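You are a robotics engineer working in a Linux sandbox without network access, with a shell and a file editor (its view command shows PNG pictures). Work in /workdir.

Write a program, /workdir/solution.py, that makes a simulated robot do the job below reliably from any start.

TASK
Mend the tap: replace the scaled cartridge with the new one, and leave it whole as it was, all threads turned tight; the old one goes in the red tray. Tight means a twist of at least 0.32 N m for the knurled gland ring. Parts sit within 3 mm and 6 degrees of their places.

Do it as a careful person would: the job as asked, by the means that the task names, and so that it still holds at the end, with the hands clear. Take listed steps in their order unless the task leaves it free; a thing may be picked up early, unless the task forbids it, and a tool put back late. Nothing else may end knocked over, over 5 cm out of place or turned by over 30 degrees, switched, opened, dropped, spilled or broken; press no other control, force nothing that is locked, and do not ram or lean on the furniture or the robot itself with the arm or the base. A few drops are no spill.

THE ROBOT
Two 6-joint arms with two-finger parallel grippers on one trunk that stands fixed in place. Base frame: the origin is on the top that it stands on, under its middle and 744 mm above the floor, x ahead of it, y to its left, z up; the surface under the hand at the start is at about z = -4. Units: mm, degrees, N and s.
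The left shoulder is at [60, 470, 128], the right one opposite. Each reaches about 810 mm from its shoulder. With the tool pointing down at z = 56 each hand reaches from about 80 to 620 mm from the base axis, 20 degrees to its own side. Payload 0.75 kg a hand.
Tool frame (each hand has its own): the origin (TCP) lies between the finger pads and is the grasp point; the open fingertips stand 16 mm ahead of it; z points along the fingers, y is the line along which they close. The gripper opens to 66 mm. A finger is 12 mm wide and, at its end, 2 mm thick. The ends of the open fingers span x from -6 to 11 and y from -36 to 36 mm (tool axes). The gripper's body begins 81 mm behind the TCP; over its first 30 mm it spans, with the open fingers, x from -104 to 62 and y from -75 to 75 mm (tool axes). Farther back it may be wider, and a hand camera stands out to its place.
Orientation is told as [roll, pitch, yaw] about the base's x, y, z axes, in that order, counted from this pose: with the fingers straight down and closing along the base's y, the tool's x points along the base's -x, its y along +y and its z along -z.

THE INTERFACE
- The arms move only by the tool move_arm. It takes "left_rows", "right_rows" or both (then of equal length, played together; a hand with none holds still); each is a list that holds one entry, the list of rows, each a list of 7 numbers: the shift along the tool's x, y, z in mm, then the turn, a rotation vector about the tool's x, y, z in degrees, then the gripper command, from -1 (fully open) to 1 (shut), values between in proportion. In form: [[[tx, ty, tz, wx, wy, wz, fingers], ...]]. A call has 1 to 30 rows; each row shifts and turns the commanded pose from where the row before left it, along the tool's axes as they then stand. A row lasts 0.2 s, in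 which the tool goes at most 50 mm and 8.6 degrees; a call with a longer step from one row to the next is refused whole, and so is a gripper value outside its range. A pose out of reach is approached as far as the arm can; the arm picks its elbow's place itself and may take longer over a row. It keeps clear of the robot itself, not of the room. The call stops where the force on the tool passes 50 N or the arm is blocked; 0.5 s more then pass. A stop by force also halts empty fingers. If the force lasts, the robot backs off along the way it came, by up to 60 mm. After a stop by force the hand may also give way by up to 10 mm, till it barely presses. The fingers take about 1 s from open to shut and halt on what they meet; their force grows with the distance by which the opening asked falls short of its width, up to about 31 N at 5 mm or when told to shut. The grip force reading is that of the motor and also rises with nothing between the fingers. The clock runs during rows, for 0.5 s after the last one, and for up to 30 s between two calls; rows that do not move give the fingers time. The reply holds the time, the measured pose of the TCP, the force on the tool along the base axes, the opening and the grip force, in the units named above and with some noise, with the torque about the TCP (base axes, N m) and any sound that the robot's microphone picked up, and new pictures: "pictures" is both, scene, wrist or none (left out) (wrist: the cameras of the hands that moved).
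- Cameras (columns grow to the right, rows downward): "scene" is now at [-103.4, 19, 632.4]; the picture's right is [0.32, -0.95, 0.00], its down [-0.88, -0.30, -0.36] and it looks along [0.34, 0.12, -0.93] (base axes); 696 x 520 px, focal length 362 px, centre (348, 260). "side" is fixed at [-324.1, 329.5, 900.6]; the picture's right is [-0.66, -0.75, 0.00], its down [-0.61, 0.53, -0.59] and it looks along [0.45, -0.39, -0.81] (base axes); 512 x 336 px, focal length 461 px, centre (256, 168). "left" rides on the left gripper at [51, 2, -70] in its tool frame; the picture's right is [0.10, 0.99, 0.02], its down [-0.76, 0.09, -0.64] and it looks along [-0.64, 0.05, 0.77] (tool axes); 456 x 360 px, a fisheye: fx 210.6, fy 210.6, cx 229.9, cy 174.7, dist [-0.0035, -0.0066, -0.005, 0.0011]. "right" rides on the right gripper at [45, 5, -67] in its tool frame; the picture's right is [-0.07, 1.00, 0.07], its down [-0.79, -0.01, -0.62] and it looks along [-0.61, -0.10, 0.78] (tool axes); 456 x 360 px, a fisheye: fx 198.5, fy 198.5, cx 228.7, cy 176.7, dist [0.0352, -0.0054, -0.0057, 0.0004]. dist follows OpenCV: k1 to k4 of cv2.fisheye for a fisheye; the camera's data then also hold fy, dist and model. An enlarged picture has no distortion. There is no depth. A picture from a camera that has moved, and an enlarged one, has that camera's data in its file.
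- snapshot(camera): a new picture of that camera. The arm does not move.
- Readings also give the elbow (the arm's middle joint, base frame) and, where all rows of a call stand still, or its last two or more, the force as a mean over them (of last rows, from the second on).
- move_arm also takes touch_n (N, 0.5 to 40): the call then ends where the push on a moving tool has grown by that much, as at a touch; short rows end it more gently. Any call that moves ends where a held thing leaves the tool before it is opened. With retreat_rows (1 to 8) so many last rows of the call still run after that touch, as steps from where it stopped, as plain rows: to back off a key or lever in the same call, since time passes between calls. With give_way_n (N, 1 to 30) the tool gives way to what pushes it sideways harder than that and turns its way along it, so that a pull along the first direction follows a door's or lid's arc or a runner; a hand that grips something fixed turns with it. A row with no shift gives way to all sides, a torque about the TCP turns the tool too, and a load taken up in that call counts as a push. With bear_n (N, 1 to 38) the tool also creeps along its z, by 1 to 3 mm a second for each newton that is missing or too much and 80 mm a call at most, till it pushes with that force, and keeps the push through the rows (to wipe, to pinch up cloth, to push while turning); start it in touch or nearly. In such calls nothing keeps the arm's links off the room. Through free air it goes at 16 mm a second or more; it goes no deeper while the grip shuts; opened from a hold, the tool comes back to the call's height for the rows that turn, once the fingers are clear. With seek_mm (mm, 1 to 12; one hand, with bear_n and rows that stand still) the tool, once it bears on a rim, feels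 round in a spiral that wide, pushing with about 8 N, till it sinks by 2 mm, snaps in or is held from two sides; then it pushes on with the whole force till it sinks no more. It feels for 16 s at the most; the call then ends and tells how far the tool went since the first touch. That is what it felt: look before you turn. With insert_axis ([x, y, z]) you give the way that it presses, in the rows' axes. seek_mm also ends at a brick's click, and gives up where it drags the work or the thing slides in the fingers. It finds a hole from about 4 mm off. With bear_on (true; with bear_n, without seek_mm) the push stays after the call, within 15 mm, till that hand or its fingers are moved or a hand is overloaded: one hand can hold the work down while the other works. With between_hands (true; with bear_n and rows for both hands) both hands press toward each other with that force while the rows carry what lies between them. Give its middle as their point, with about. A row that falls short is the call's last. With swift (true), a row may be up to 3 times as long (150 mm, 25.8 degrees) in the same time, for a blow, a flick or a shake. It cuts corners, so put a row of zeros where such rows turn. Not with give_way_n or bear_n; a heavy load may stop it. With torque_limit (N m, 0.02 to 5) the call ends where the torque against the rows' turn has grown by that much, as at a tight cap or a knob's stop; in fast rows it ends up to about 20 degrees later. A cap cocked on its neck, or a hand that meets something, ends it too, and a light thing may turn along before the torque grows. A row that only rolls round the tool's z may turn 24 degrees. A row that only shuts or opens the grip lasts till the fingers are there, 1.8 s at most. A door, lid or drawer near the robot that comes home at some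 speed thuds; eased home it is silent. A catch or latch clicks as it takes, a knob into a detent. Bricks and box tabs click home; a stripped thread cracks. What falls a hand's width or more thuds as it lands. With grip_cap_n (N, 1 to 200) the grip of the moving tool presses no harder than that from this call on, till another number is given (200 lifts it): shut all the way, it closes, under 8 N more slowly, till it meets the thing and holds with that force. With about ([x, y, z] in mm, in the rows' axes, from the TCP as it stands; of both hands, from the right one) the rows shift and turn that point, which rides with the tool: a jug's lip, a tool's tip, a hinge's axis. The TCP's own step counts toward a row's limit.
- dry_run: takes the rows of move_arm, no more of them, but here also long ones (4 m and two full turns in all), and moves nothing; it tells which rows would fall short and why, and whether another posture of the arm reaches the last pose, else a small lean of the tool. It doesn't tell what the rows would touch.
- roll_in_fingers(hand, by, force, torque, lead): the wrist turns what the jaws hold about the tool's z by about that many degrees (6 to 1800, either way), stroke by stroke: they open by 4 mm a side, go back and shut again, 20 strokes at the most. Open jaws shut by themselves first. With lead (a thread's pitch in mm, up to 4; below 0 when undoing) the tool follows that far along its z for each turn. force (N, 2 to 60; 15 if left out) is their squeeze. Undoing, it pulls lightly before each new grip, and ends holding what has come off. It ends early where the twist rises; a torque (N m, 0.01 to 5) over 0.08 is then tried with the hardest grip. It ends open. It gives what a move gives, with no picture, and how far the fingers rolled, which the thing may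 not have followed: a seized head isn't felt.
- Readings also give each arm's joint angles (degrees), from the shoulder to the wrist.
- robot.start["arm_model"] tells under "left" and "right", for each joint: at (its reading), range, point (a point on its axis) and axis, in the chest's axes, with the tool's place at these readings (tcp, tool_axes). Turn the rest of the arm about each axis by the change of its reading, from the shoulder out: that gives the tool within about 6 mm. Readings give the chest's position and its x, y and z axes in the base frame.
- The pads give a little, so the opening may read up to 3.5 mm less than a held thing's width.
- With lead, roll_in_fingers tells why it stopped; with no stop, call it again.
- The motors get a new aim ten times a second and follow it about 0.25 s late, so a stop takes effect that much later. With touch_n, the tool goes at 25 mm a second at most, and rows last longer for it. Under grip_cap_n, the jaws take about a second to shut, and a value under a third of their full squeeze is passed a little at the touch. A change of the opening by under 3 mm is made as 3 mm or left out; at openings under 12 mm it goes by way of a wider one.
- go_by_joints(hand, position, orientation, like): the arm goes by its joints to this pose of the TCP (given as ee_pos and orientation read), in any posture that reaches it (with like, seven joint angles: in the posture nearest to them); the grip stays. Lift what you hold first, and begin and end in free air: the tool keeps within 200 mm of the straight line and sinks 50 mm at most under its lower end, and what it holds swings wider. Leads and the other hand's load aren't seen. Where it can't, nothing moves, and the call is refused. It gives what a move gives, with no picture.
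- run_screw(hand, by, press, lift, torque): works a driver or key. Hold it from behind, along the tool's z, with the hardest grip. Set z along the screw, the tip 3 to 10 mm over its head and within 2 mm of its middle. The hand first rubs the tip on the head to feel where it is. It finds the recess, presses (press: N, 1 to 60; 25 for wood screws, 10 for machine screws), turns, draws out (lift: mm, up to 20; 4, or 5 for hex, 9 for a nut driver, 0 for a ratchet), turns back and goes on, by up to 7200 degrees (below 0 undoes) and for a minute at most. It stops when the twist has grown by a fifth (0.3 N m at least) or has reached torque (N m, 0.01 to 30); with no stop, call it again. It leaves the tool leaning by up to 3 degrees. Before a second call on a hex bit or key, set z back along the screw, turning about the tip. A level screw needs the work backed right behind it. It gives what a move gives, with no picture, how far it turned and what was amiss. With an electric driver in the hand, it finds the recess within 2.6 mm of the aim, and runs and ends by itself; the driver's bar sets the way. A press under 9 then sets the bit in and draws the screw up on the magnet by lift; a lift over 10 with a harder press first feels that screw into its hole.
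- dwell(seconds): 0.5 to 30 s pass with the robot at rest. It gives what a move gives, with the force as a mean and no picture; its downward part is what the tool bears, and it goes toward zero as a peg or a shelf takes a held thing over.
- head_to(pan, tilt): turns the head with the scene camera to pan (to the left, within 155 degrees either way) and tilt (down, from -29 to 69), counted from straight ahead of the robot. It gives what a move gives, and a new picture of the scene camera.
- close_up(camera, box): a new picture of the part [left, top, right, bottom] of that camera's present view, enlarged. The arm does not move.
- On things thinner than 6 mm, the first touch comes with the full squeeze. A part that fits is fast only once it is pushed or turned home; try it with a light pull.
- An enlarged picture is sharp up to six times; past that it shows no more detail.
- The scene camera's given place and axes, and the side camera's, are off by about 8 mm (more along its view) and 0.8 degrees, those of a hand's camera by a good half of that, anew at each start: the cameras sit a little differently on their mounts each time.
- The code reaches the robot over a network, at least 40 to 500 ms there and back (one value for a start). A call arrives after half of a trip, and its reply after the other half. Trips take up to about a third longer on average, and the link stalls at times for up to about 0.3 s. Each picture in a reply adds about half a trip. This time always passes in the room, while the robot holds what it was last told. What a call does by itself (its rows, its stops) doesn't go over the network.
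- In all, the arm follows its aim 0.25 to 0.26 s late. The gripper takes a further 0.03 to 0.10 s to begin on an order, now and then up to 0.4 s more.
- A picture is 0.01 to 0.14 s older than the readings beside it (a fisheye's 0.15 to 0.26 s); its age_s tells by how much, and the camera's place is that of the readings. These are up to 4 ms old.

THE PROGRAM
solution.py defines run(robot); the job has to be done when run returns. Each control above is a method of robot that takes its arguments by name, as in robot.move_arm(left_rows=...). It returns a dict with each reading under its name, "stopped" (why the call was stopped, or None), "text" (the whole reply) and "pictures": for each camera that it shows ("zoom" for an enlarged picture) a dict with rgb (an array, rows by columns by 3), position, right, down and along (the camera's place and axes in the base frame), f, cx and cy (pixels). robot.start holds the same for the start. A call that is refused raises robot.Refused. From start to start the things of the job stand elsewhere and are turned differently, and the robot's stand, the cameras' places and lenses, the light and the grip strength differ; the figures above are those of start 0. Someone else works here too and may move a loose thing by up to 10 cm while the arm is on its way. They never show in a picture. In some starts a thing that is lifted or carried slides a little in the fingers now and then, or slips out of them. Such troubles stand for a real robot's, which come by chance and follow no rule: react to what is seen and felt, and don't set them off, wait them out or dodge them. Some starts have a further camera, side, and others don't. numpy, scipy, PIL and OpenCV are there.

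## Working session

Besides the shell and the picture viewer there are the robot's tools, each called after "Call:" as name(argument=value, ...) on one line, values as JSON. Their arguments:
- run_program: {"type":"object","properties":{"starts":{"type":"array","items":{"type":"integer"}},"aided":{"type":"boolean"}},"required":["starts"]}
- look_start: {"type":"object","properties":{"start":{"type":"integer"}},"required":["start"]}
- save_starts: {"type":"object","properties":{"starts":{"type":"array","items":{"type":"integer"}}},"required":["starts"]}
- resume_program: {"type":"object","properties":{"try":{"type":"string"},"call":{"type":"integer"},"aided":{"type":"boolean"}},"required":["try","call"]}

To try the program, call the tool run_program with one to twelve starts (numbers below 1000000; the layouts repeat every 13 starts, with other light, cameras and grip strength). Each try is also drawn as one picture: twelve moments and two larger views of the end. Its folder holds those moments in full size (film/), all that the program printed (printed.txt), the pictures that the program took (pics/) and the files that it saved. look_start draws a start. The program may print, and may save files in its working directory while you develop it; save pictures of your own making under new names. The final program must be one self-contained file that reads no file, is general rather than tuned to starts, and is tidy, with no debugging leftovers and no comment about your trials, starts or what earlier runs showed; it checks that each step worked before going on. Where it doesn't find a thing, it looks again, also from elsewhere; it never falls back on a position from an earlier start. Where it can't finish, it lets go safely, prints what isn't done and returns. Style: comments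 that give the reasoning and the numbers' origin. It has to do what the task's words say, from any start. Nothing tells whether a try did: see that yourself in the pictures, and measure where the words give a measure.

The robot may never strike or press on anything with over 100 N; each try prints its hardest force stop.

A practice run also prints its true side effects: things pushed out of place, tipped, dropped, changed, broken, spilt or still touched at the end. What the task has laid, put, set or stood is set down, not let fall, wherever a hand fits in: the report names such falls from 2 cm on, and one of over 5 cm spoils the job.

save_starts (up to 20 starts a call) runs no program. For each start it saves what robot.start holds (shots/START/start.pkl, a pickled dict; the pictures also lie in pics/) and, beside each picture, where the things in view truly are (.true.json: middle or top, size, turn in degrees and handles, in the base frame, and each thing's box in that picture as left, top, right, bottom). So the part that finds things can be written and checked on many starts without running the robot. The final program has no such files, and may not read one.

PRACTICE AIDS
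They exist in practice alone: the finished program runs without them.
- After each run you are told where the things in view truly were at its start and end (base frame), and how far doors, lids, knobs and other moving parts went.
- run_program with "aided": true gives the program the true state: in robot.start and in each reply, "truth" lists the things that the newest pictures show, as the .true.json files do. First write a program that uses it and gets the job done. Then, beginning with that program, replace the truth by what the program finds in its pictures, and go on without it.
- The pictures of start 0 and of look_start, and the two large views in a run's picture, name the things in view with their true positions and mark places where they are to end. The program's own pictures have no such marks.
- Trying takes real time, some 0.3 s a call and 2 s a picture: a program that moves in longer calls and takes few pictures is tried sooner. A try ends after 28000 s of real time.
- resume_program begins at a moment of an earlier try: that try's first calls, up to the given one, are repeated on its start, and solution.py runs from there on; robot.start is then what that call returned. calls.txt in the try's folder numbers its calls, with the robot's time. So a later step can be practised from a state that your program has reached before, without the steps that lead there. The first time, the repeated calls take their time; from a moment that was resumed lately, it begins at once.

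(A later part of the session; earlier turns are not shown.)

View /workdir/tmp/a.png

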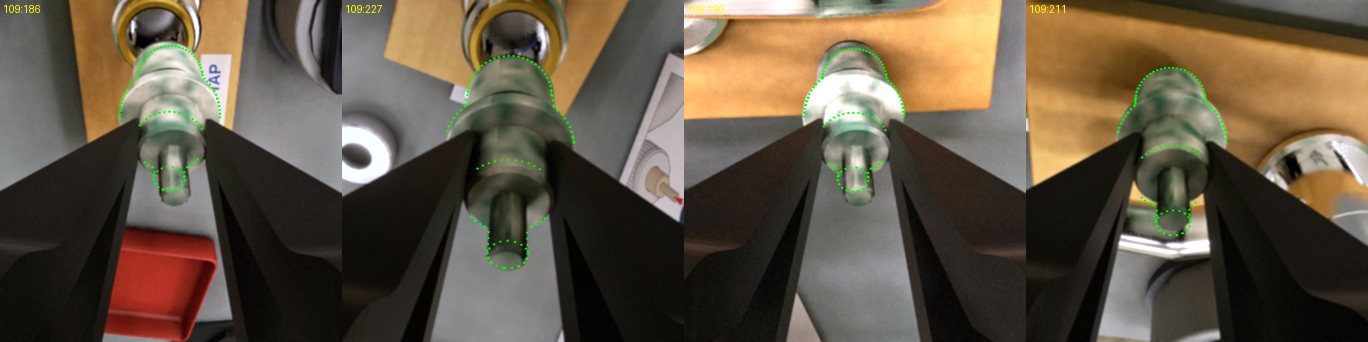

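```bash
cd /workdir && wc -l src/*.py && cat src/10_base.py src/20_picture.py src/30_tapfit.py
```

```text
   96 src/10_base.py
  165 src/20_picture.py
  104 src/30_tapfit.py
   80 src/35_parts.py
  218 src/40_arm.py
  134 src/50_survey.py
  351 src/60_hands.py
  244 src/70_job.py
 1392 total
import contextlib
import itertools

import cv2
import numpy as np
from scipy import ndimage
from scipy.optimize import least_squares
from scipy.spatial.transform import Rotation


class Trouble(Exception):
    """A step did not work."""


# ---------------------------------------------------------------- geometry
# A pose is a 4 x 4 matrix. Lengths are in mm, angles in degrees.

UP = np.array([0.0, 0.0, 1.0])
FINGERS_DOWN = np.diag([-1.0, 1.0, -1.0])  # the tool's axes at orientation 0


def turn(vector):
    return cv2.Rodrigues(np.radians(np.asarray(vector, float)))[0]


def turn_vector(matrix):
    return Rotation.from_matrix(matrix[:3, :3]).as_rotvec(degrees=True)


def pose(place=(0, 0, 0), axes=None):
    out = np.eye(4)
    out[:3, 3] = place
    if axes is not None:
        out[:3, :3] = axes
    return out


def nudge(six):
    """The pose of a shift (first three) and a turn (last three)."""
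    return pose(six[:3], turn(six[3:]))


def inverse(frame):
    return pose(-frame[:3, 3] @ frame[:3, :3], frame[:3, :3].T)


def carry(frame, points):
    return np.asarray(points, float) @ frame[:3, :3].T + frame[:3, 3]


def raised(frame, height):
    return pose(UP * height) @ frame


def spun(frame, angle, about):
    """The frame turned about the vertical through a point."""
    return pose(about, turn(UP * angle)) @ pose(-np.asarray(about)) @ frame


def between(first, last, share):
    spin = turn_vector(inverse(first) @ last)
    return pose(first[:3, 3] + share * (last[:3, 3] - first[:3, 3]),
                first[:3, :3] @ turn(spin * share))


def length(vectors):
    return np.linalg.norm(vectors, axis=-1)


def unit(vectors):
    vectors = np.asarray(vectors, float)
    return vectors / (length(vectors)[..., None] + 1e-12)


def bearing(vector):
    return np.degrees(np.arctan2(vector[1], vector[0]))


def wrapped(angle):
    return (angle + 180.0) % 360.0 - 180.0


def circle(radius, height, angles=np.arange(0, 360, 15)):
    a = np.radians(angles)
    return np.c_[radius * np.cos(a), radius * np.sin(a), np.full(len(a), height)]


def tool_down(place, yaw, lean=0.0):
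    """The tool pointing down, or leaning about the line along which it closes."""
    return pose(place, turn(UP * yaw) @ FINGERS_DOWN @ turn([0, lean, 0]))


def grid(*steps):
    return np.stack(np.meshgrid(*steps, indexing="ij"), -1).reshape(-1, len(steps)).astype(float)


# ---------------------------------------------------------------- pictures

def told_frame(data):
    """A camera's pose as the robot tells it."""
    axes = np.array([data["right"], data["down"], data["along"]]).T
    return pose(data["position"], Rotation.from_matrix(axes).as_matrix())


class Picture:
    """A picture without distortion, scaled so that the grey table is (1, 1, 1)."""

    def __init__(self, data, frame):
        self.frame = frame
        self.f = data["f"]
        self.centre = np.array([data["cx"], data["cy"]]) - 0.5  # counted in pixel middles
        raw = np.asarray(data["rgb"], np.float32)
        self.rgb = cv2.GaussianBlur(raw, (0, 0), 0.8) / self.table_colour(raw)
        self.size = np.array(raw.shape[1::-1])
        hsv = cv2.cvtColor(self.rgb, cv2.COLOR_RGB2HSV)
        self.hue, self.saturation, self.value = hsv.transpose(2, 0, 1)

    @staticmethod
    def table_colour(raw):
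        """The commonest nearly neutral colour; casts reach a saturation of 0.2."""
        colours = cv2.blur(raw, (5, 5))[::4, ::4].reshape(-1, 3) + 1
        top = colours.max(1)
        neutral = (top > 65) & (colours.min(1) > 0.73 * top)
        if neutral.sum() < 100:
            return np.full(3, 140, np.float32)
        colours = colours[neutral]
        tints = colours / colours.sum(1, keepdims=True)
        off = length(tints - np.median(tints, axis=0))
        return np.median(colours[off <= np.median(off)], axis=0)

    def pixels(self, points, frame=None):
        """Where points show; `frame` is the camera's pose in their axes."""
        frame = self.frame if frame is None else frame
        seen = (np.asarray(points, float) - frame[:3, 3]) @ frame[:3, :3]
        return seen[..., :2] / np.maximum(seen[..., 2:], 1.0) * self.f + self.centre

    def rays(self, pixels):
        flat = (np.asarray(pixels, float) - self.centre) / self.f
        return flat @ self.frame[:3, :2].T + self.frame[:3, 2]

    def on_level(self, pixels, height):
        rays = self.rays(pixels)
        return self.frame[:3, 3] + rays * (height - self.frame[2, 3]) / rays[..., 2:]

    def shows(self, pixels, margin=3):
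        return ((pixels >= margin) & (pixels <= self.size - 1 - margin)).all(-1)

    def coloured(self, colour):
        hue, spread, saturation = colour
        return ((abs(wrapped(self.hue - hue)) < spread)
                & (self.saturation > saturation) & (self.value > 0.2))

    def grey(self):
        """What looks like the table, be it in shadow."""
        return (self.saturation < 0.2) & (self.value > 0.45)

    def black(self, grow=7):
        """The robot's own parts, with a border."""
        mask = ((self.value < 0.4) & (self.saturation * self.value < 0.1)).astype(np.uint8)
        return cv2.dilate(mask, np.ones((grow, grow), np.uint8))

    def covered(self, solids, frame=None):
        """The mask of convex solids, each given by its points."""
        mask = np.zeros(self.value.shape, np.uint8)
        for points in solids:
            corners = np.clip(self.pixels(points, frame), -9999, 9999).round().astype(np.int32)
            cv2.fillConvexPoly(mask, cv2.convexHull(corners), 1)
        return mask


def sample(image, pixels):
    pixels = np.asarray(pixels, np.float32)
    if not len(pixels):
        return np.zeros(0)
    values = cv2.remap(image, pixels.reshape(len(pixels), -1, 2), None, cv2.INTER_LINEAR,
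                       borderMode=cv2.BORDER_REPLICATE)
    return values.reshape(pixels.shape[:-1] + image.shape[2:])


# A model's edges are given as points and directions, such that the inside is
# on the left as the picture shows it. `frame` is the camera's pose in the
# model's axes. An image is either a plane that is greater inside, or in colour.

def line_points(first, last, count):
    """Points along an edge, short of its corners, and its direction at each."""
    first, last = np.array(first, float), np.array(last, float)
    shares = np.linspace(0.05, 0.95, count)[:, None]
    return first + shares * (last - first), np.tile(unit(last - first), (count, 1))


def joined(edges):
    return [np.vstack(column) for column in zip(*edges)]


def edge_normals(picture, points, tangents, frame):
    pixels = picture.pixels(points, frame)
    along = unit(picture.pixels(points + 0.1 * tangents, frame) - pixels)
    return pixels, np.c_[-along[:, 1], along[:, 0]]


def nearby_edges(image, pixels, normals, reach):
    """The outermost clear edge within `reach` pixels along each normal, and its steepness."""
    steps = np.arange(reach + 1, -reach - 1.01, -0.5)
    values = sample(image, pixels[:, None] + normals[:, None] * steps[:, None])
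    slopes = 2 * ndimage.gaussian_filter1d(values, 1.5, axis=1, order=1)
    slopes = length(slopes) if image.ndim == 3 else slopes
    clear = slopes[:, 1:-1] >= (0.4 if image.ndim == 3 else 1) * slopes[:, 1:-1].max(1, keepdims=True)
    best = (clear & (slopes[:, 1:-1] >= slopes[:, 2:])).argmax(1) + 1
    before, peak, after = (slopes[np.arange(len(best)), best + k] for k in (-1, 0, 1))
    fraction = np.clip((before - after) / (2 * (before - 2 * peak + after) - 1e-9), -1, 1)
    return pixels + normals * (steps[best] - 0.5 * fraction)[:, None], peak


def shift_onto(picture, image, edges, frame, shifts, gap):
    """Shifts the model by that one of `shifts` which gives most contrast across its edges."""
    points, tangents = edges
    if len(points) < 20:
        return frame
    _, normals = edge_normals(picture, points, tangents, frame)
    pixels = picture.pixels(points + shifts[:, None], frame)
    smooth = cv2.GaussianBlur(image, (0, 0), gap / 2)
    contrast = sample(smooth, pixels - gap * normals) - sample(smooth, pixels + gap * normals)
    contrast = length(contrast) if image.ndim == 3 else contrast
    scores = (np.tanh(2 * contrast) * picture.shows(pixels)).mean(1)
    return pose(-shifts[scores.argmax()]) @ frame


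def fit_edges(picture, image, edges_from, frame, spreads, reaches):
    """Refines `frame`, which may be off by about `spreads` (shift and turn of the model).

    Gives the pose, its information matrix and the share of the edge points in
    view that lie close to the model.
    """
    total = np.zeros(6)
    for reach in reaches:
        points, tangents = edges_from(frame)
        if len(points) < 20:
            return frame, None, 0.0
        pixels, normals = edge_normals(picture, points, tangents, frame)
        found, steepness = nearby_edges(image, pixels, normals, reach)
        use = picture.shows(pixels) & (steepness > 0.025)
        if use.sum() < 20:
            return frame, None, 0.0

        def misses(six):
            off = picture.pixels(points[use], nudge(six) @ frame) - found[use]
            return np.r_[(off * normals[use]).sum(1), (total + six) / spreads]

        # Gauss-Newton steps in which stray edges count ever less.
        six, count = np.zeros(6), use.sum()
        rates = np.array([misses(1e-3 * axis) - misses(six) for axis in np.eye(6)]).T / 1e-3
        for width in reach * np.array([1, 0.5, 0.3, 0.2, 0.2, 0.2]):
            miss = misses(six)
            weights = np.r_[1 / (1 + (miss[:count] / width) ** 2), np.ones(6)]
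            information = rates.T * weights @ rates
            six = six - np.linalg.solve(information, rates.T @ (weights * miss))
        close = abs(misses(six)[:count]) < reach / 3
        frame, total = nudge(six) @ frame, total + six
    return frame, information, close.sum() / picture.shows(pixels).sum()


# ---------------------------------------------------------------- the tap as a gauge
# The tap's frame: origin on the table under the pillar, x along the spout.
# Sizes were measured in close-ups and hold for a knob 40 mm wide; the whole
# tap is some percent larger or smaller, and that scale is found each time.

BLOCK_X, BLOCK_Y, BLOCK_TOP = (-52.3, 118.9), (-52.3, 52.3), 25.5
LABEL_X, LABEL_Y = (33.3, 100.5), (26.5, 45.9)
KNOB_EDGE = (20.0, 136.3)  # radius and height of the seated knob's upper edge
RIM = (17.0, 97.0)  # and of the threaded mouth of the bore
PILLAR = np.vstack([circle(27, 25), circle(26, 106), circle(23, 143)])
SPOUT = np.array([[x, y, z] for x in (0, 98) for y in (-11, 11) for z in (46, 88)])

# Hue, its spread and least saturation, after balancing on the table's grey.
WOOD = (38, 24, 0.14)
BLUE = (218, 35, 0.4)
BRASS = (42, 25, 0.4)
VERDIGRIS = (120, 55, 0.06)
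RED = (0, 19, 0.5)


def corners_of(xs, ys):
    return np.array([(xs[0], ys[0]), (xs[1], ys[0]), (xs[1], ys[1]), (xs[0], ys[1])])


def tap_edges(eye, with_knob):
    """Points and directions of the edges across which wood ends or the knob begins."""
    edges = []
    block = corners_of(BLOCK_X, BLOCK_Y)
    for first, last in zip(block, np.roll(block, -1, 0)):
        outward = np.array([last[1] - first[1], first[0] - last[0]])
        height = 0 if (eye[:2] - first) @ outward > 0 else BLOCK_TOP  # is that side in view?
        edges.append(line_points([*first, height], [*last, height], 40))
    label = corners_of(LABEL_X, LABEL_Y)[::-1]
    for first, last in zip(label, np.roll(label, -1, 0)):
        edges.append(line_points([*first, BLOCK_TOP], [*last, BLOCK_TOP], int(length(last - first) / 3)))
    if with_knob:
        near = np.degrees(np.arccos(min(1, KNOB_EDGE[0] / length(eye[:2])))) + 10
        far_arc = bearing(eye) + np.linspace(near, 360 - near, 40)
        edges.append((circle(*KNOB_EDGE, far_arc), circle(1, 0, far_arc - 90)))
    return joined(edges)


def sight_tap(picture, frame, with_knob, reaches, hidden):
    """Fits the camera's pose to those of the tap's edges that nothing hides."""
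    def edges_from(frame):
        points, tangents = tap_edges(frame[:3, 3], with_knob)
        pixels = picture.pixels(points, frame)
        behind_tap = (sample(picture.covered([PILLAR, SPOUT], frame), pixels) > 0) & (points[:, 2] <= BLOCK_TOP)
        free = ~behind_tap & (sample(hidden, pixels) == 0)
        return points[free], tangents[free]

    warmth = picture.rgb[..., 0] - picture.rgb[..., 2]
    return fit_edges(picture, warmth, edges_from, frame, np.full(6, 20), reaches)


def aim_at_block(picture, frame):
    """Swings the camera's pose so that the block's outline covers most wood."""
    box = np.array([[*corner, z] for corner in corners_of(BLOCK_X, BLOCK_Y) for z in (0, BLOCK_TOP)])
    block = picture.covered([box], frame)[::4, ::4]
    border = cv2.dilate(block, np.ones((9, 9), np.uint8))
    template = (2.0 * block - border) * (1 - picture.covered([PILLAR, SPOUT], frame)[::4, ::4])
    reach = int(picture.f * 0.25 / 4)  # readings and mount are off by 12 degrees at the most
    wood = np.pad(picture.coloured(WOOD)[::4, ::4].astype(np.float32), reach)
    match = cv2.matchTemplate(wood, template.astype(np.float32), cv2.TM_CCORR)
    shift = 4.0 * (np.array(cv2.minMaxLoc(match)[3]) - reach)
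    middle = picture.pixels(box.mean(0), frame) - picture.centre
    seen, expected = unit([*(middle + shift), picture.f]), unit([*middle, picture.f])
    return frame @ pose(axes=turn(np.degrees(np.cross(seen, expected))))


def tap_guesses(picture, table):
    """Poses of the tap, best first: a blue blob with the block's wood round its foot."""
    wood = cv2.blur(picture.coloured(WOOD).astype(np.float32), (3, 3))
    x, y = grid(np.arange(-80, 148, 6), np.arange(-81, 82, 6)).T
    on_block = (x > BLOCK_X[0]) & (x < BLOCK_X[1]) & (abs(y) < BLOCK_Y[1])
    points = np.c_[x, y, np.full(len(x), BLOCK_TOP)]
    _, _, stats, middles = cv2.connectedComponentsWithStats(picture.coloured(BLUE).astype(np.uint8))
    guesses = []
    for middle in middles[1:][stats[1:, cv2.CC_STAT_AREA] > 60]:
        place = picture.on_level(middle, table + KNOB_EDGE[1] - 7)
        frames = [pose([*place[:2], table], turn(UP * yaw)) for yaw in range(0, 360, 3)]
        woods = [sample(wood, picture.pixels(carry(frame, points))) for frame in frames]
        scores = [seen[on_block].mean() - seen[~on_block].mean() for seen in woods]
        guesses.append((max(scores), frames[int(np.argmax(scores))]))
    return [frame for score, frame in sorted(guesses, key=lambda g: -g[0]) if score > 0.25]


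# A finger's outline from the hand's camera, in the tool's frame with y counted
# from the pad: its back, its end and its inner edge. Measured at several openings.
FINGER_EDGES = np.array([[(11.5, 8.8, 0), (8.1, 1.8, 16.5)], [(8.1, 0, 16.5), (-1.8, 0, 16.5)],
                         [(-1.8, 0, 16.5), (-8.2, 1.8, 0)]])
TIP = 16.5


def sight_fingers(picture, mount, width):
    """Fits the camera's pose on the hand to the black fingertips."""
    left = [line_points(*(edge + [0, width / 2, 0]), 15) for edge in FINGER_EDGES]
    edges = joined(left + [(points * [1, -1, 1], tangents * [-1, 1, -1]) for points, tangents in left])
    darkness = -np.minimum(picture.value, 0.9)
    shifts = grid(*[np.arange(-18, 19, 1.5)] * 2, np.arange(-21, 22, 3)) @ mount[:3, :3].T
    mount = shift_onto(picture, darkness, edges, mount, shifts, 6)
    return fit_edges(picture, darkness, lambda _: edges, mount, [9, 9, 9, 0.3, 0.3, 0.3], (10, 6, 4))
```

```bash
cd /workdir && cat src/35_parts.py src/40_arm.py
```

```text
# ---------------------------------------------------------------- the loose parts

class Part:
    """A turned part. Its frame has the origin under its middle and z along its axis.

    `profile` gives radius and height from foot to top, `marks` the clear
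    circles on its upper side, `seat` the height of its foot in the tap, and
    `hold` the radius and height at which the fingertips take it.
    """

    def __init__(self, name, colour, scale, profile, marks, seat, hold):
        self.name, self.colour = name, colour
        self.profile, self.marks = np.array(profile) * scale, np.array(marks) * scale
        self.radius, self.height = self.profile.max(0)
        self.seat, self.width, self.hold = seat * scale, 2 * hold[0] * scale, hold[1] * scale
        self.frame = None  # where it was last seen or left

    def patches(self, picture):
        """The mask of what could be this part. Chrome has no colour, but the ring's hole is dark."""
        mask = picture.coloured(self.colour) if self.colour else picture.value < 0.5
        if self.colour not in (BLUE, BRASS):
            mask &= ndimage.maximum_filter(picture.saturation, 5) < 0.4
        return ndimage.binary_closing(mask, iterations=2).astype(np.uint8)

    def solids(self):
        return [np.vstack([circle(*rim, np.arange(0, 360, 6)) for rim in rims])
                for rims in zip(self.profile, self.profile[1:])]

    def edges(self, picture, frame, hidden):
        """Its outline and its marks, but for what the mask `hidden` covers."""
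        eye = frame[:3, 3]

        def rim(radius, height):
            angles = np.arange(0, 360, 75 / radius)  # a point every 1.3 mm
            return circle(radius, height, angles), circle(np.sign(eye[2] - height), 0, angles + 90)

        edges = [rim(*size) for size in self.profile]
        for (radius, low), (upper, high) in zip(self.profile, self.profile[1:]):
            if radius == upper < length(eye[:2]) and high - low > 5:
                side = np.degrees(np.arccos(radius / length(eye[:2])))
                left, right = circle(radius, 0, bearing(eye) + np.array([-side, side]))
                edges += [line_points(right + UP * low, right + UP * high, 10),
                          line_points(left + UP * high, left + UP * low, 10)]
        solids = self.solids()

        def outside(edge, mask, gap):
            pixels, normals = edge_normals(picture, *edge, frame)
            free = sample(mask, pixels + gap * normals) == 0
            return edge[0][free], edge[1][free]

        edges = [outside(joined(edges), picture.covered(solids, frame), 1.5)]
        for radius, height in self.marks:
            if unit(eye - UP * height)[2] > 0.5:
                above = [solid for solid in solids if solid[:, 2].mean() > height + 2]
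                edges.append(outside(rim(radius, height), picture.covered(above, frame), 0))
        return outside(joined(edges), hidden, 0)


def parts_at(scale):
    """The knob, the ring and the old and the new cartridge, as measured in close-ups."""
    cartridge = dict(profile=[(11.9, 1.1), (11.9, 28.9), (15.2, 28.9), (15.2, 31.5),
                              (9.6, 31.5), (9.6, 46), (3.6, 46), (3.6, 61.6)],
                     marks=[(3.6, 61.6), (9.6, 46)], seat=68.5, hold=(9.4, 35))
    return (Part("the knob", BLUE, scale,
                 profile=[(19.7, 0), (19.7, 15), (20, 15), (20, 19.7), (16.1, 23.8), (8.4, 24.3)],
                 marks=[(8.5, 23.8)], seat=116.5, hold=(19.5, 3)),
            Part("the gland ring", None, scale, profile=[(22.8, 0), (22.8, 14.2), (21.3, 16)],
                 marks=[(10.2, 16), (22.8, 14.2)], seat=89, hold=(23, 2.5)),
            Part("the old cartridge", VERDIGRIS, scale, **cartridge),
            Part("the new cartridge", BRASS, scale, **cartridge))


def finger_solids(width):
    """Both fingers in the tool's frame, out to where they leave the camera's view."""
    back, _, inner = FINGER_EDGES
    left = np.array([back[1], inner[0], 4 * back[0] - 3 * back[1], 4 * inner[1] - 3 * inner[0],
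                     (4 * back[0] - 3 * back[1]) * [1, 0, 1]]) + [0, width / 2, 0]
    return [left, left * [1, -1, 1]]


# ---------------------------------------------------------------- an arm

JOINTS = [0, 1, 3, 4, 5, 6]  # the third of the seven readings is no joint
OPENING, UPPER_ARM = 66.0, 300.0
HARDEST = 42.0  # N as read; the robot stops itself at 50
STIFFNESS = np.array([0.75, 4.6, 4.0, 0.18, 0.65, 0.18])  # N m per degree that a motor trails


class Arm:
    """Moves one hand to true poses.

    The true joint angles are the motors' plus `offsets`, which the survey
    finds. Friction lets each motor trail its command by up to a degree; these
    lags are learnt for both directions and added to the commands.
    """

    def __init__(self, robot, side):
        self.robot, self.side = robot, side
        model, chest = robot.start["arm_model"][side], np.array(robot.start["chest position"])
        # The left arm's readings are mirrored; counted this way, both arms are alike.
        self.signs = np.array([-1, 1, 1, -1, 1, -1]) if side == "left" else np.ones(6)
        self.at = np.array(model["at"])[JOINTS] * self.signs
        self.ranges = np.array(model["range"])[JOINTS]
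        self.points = np.array(model["point"])[JOINTS] + chest
        self.axes = unit(np.array(model["axis"])[JOINTS]) * self.signs[:, None]
        self.tool_at = pose(model["tcp"] + chest,
                            Rotation.from_matrix(np.array(model["tool_axes"]).T).as_matrix())
        self.shoulder = self.points[1]
        self.offsets = np.zeros(6)
        self.sag = np.array([0, -0.9, 0, 0, -0.2, 0])
        self.friction = np.array([0.1, 0.85, 0.4, 0.14, 0.25, 0.25])
        self.grip, self.heard = -1.0, ""
        self.note(robot.start)
        self.command = self.read
        self.lens = robot.start["pictures"][side]
        self.told_mount = inverse(self.read) @ told_frame(self.lens)
        self.mount = self.told_mount

    def chain(self, angles):
        """The tool's pose at these joint angles, and its change per degree of each."""
        frame, points, axes = np.eye(4), [], []
        for point, axis, angle in zip(self.points, self.axes, angles - self.at):
            points.append(carry(frame, point))
            axes.append(frame[:3, :3] @ axis)
            spin = turn(axis * angle)
            frame = frame @ pose(point - spin @ point, spin)
        tool = frame @ self.tool_at
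        return tool, np.hstack([np.radians(np.cross(axes, tool[:3, 3] - points)), axes]).T

    def solve(self, goal, angles):
        """Joint angles near `angles` that give the pose, or None."""
        for _ in range(40):
            tool, rates = self.chain(angles)
            miss = np.r_[goal[:3, 3] - tool[:3, 3], turn_vector(goal @ inverse(tool))]
            if abs(miss).max() < 1e-3:
                return angles
            step = np.linalg.lstsq(rates, miss, rcond=1e-4)[0]
            angles = angles + step * min(1, 25 / abs(step).max())
        return None

    def motors_for(self, goal, near):
        angles = self.solve(goal, near + self.offsets)
        if angles is None:
            raise Trouble(f"the {self.side} hand cannot reach {goal[:3, 3].round()}")
        return angles - self.offsets

    @property
    def tool(self):
        return self.chain(self.motors + self.offsets)[0]

    def note(self, reply):
        def reading(name):
            return np.array(reply[f"{self.side}_{name}"], float)

        axes = Rotation.from_euler("xyz", reading("orientation"), degrees=True).as_matrix()
        self.read = pose(reading("ee_pos"), axes @ FINGERS_DOWN)
        told = reading("joint angles")[JOINTS] * self.signs
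        solved = self.solve(self.read, told)  # the pose is read more finely than the angles
        self.motors = told if solved is None else solved
        self.force, self.torque = reading("force"), reading("ft_torque")
        self.width, self.squeeze = float(reading("gripper_width")), float(reading("grasp_force"))
        self.stopped, self.text = reply["stopped"], reply["text"]
        self.heard += "".join(line for line in self.text.splitlines() if "heard" in line)

    def rows(self, commands):
        steps = [inverse(last) @ command for last, command in zip([self.command, *commands], commands)]
        return {f"{self.side}_rows": [[[*s[:3, 3].tolist(), *turn_vector(s).tolist(), self.grip] for s in steps]]}

    def send(self, commands, **options):
        """Runs through commanded poses, one to a row, till a call is stopped."""
        for first in range(0, len(commands), 30):
            batch = commands[first:first + 30]
            self.note(self.robot.move_arm(**self.rows(batch), **options))
            self.command = batch[-1]
            if self.stopped:
                self.command = self.read
                if "torque_limit" in options and "torque" in self.stopped:
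                    return
                raise Trouble(self.stopped)
            if "out of reach" in self.text:
                self.by_joints(self.read, self.motors)
                raise Trouble(f"the {self.side} arm fell short")

    def drive(self, postures, load=None, **options):
        """Runs through motor angles, one posture to a row, leading each joint by its lag.

        `load` is the upward force in N that the tool is to exert; it is given,
        be it 0, whenever the tool touches something.
        """
        extra = self.chain(postures[-1])[1][2] * np.degrees(1e-3) * (load or 0) / STIFFNESS
        ways, commands = np.zeros(6), []
        for last, posture in zip([self.motors, *postures], postures):
            ways = np.clip(ways + (posture - last) / 0.2, -1, 1)
            commands.append(self.chain(posture + self.sag + ways * self.friction + extra)[0])
        self.send(commands + commands[-1:], **options)
        if load is None and not self.stopped:
            short = np.clip(postures[-1] - self.motors, -1, 1)
            self.sag = self.sag + 0.25 * short
            self.friction = np.maximum(self.friction + 0.12 * short * ways, 0)

    def line(self, goal, step=25.0, **options):
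        """Goes straight to a true pose, `step` mm to a row at the most."""
        start = self.tool
        count = int(max(length(goal[:3, 3] - start[:3, 3]) / step,
                        length(turn_vector(inverse(start) @ goal)) / 6.0)) + 1
        postures = [self.motors]
        for share in np.linspace(0, 1, count + 1)[1:]:
            postures.append(self.motors_for(between(start, goal, share), postures[-1]))
        self.drive(postures[1:], **options)

    def posture_for(self, goal):
        """Motor angles for a true pose, with the elbow up and clear of the joints' ends; or None."""
        heading = bearing(carry(goal, [0, 0, -200]) - self.shoulder)  # of the wrist
        roll = wrapped(heading + 90 - bearing(goal[:3, 1]))
        angles = self.solve(goal, np.array([heading, 10, 100, 0, 70, roll]))
        if angles is None:
            return None
        motors = wrapped(angles - self.offsets)
        inside = (motors > self.ranges[:, 0] + 5).all() and (motors < self.ranges[:, 1] - 5).all()
        # A straight elbow cannot be steered, and the room may end just beyond the left arm's stand.
        outboard = UPPER_ARM * np.sin(np.radians(motors[:2])).prod() * (self.side == "left")
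        return motors if inside and motors[2] > 40 and outboard < 125 else None

    def swing(self, posture):
        """Goes to a posture by turning all joints evenly, in rows of up to 30 mm and 7 degrees."""
        postures = [self.motors]
        for end in self.route(posture):
            start = postures[-1]
            tools = [self.chain(angles)[0] for angles in np.linspace(start, end, 9)]
            steps = [inverse(first) @ last for first, last in zip(tools, tools[1:])]
            count = int(8 * max(max(length(s[:3, 3]) / 30, length(turn_vector(s)) / 7) for s in steps)) + 1
            shares = np.r_[0.3, np.arange(1, count), count - 0.3, count] / count  # eased at both ends
            postures += [start + share * (end - start) for share in shares]
        self.drive(postures[1:])

    def can_run(self, postures):
        """Asks the robot whether it would keep clear of itself on the way through these postures."""
        tools = [self.chain(angles)[0] for last, posture in zip([self.motors, *postures], postures)
                 for angles in np.linspace(last, posture, int(abs(posture - last).max() / 40) + 2)[1:]]
        return "fall short" not in self.robot.dry_run(**self.rows(tools))["text"]

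    def route(self, posture):
        """The postures on the way to another. The arm turns where it is drawn in, short of the leaflet."""
        inner, outer = sorted([self.motors, posture],
                              key=lambda angles: length(self.chain(angles)[0][:2, 3] - self.shoulder[:2]))
        return [np.r_[outer[0], inner[1:]], posture] if abs(outer[0] - inner[0]) > 30 else [posture]

    def settle(self, goal, within):
        """Corrects the tool's place till it is `within` so many mm along its axes.

        Each move scatters by about 0.8 mm, so the bounds widen from try to try.
        """
        for ease in np.linspace(1, 2.5, 12):
            if length(carry(inverse(goal), self.tool[:3, 3]) / within) < ease:
                return
            self.line(goal, 3.0)

    def come_down(self, goal, within):
        """Goes down to a pose. The first aim is high, since a long move may end 6 mm too low."""
        self.line(raised(goal, 6), 8)
        self.settle(goal, within)

    def rock(self, shift):
        """Rocks the tool to and fro, which lets a tight fit creep under a steady push or pull."""
        self.send([pose(shift * way) @ self.command for way in [1, 1, -1, -1] * 2 + [0]])

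    def roll_to(self, angle, pace, **options):
        """Turns the wrist alone, `pace` degrees to a row at the most."""
        way = angle - self.motors[5]
        rolls = np.linspace(0, way, int(abs(way) / pace) + 2)[1:]
        self.send([self.command @ pose(axes=turn(UP * roll)) for roll in rolls], **options)

    def push(self, goal, most, step=1.5):
        """Works the tool up or down to a pose with up to `most` N; gives the way left."""
        way = np.sign(goal[2, 3] - self.tool[2, 3])
        force = 0.0
        for _ in range(80):
            before = self.tool[2, 3]
            left = (goal[2, 3] - before) * way
            if left < 0.4 or force > most or length(self.force) > HARDEST:
                break
            self.line(raised(goal, -way * max(left - step, 0)), 2.0, load=way * force)
            gained = (self.tool[2, 3] - before) * way
            force = max(0.0, force + min(3.0, 3.0 * (0.7 * step - gained)))
        return (goal[2, 3] - self.tool[2, 3]) * way

    def by_joints(self, goal, posture):
        """Goes to a pose as the motors read it; afterwards the commanded pose is known."""
        angles = Rotation.from_matrix(goal[:3, :3] @ FINGERS_DOWN).as_euler("xyz", degrees=True)
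        self.note(self.robot.go_by_joints(hand=self.side, position=goal[:3, 3].tolist(),
                                          orientation=angles.tolist(), like=np.insert(posture * self.signs, 2, 0).tolist()))
        self.command = self.read if self.stopped else goal

    def fingers(self, opening, **options):
        self.grip = float(np.clip(1 - 2 * opening / OPENING, -1, 1))
        self.send([self.command] * 2, **options)
```

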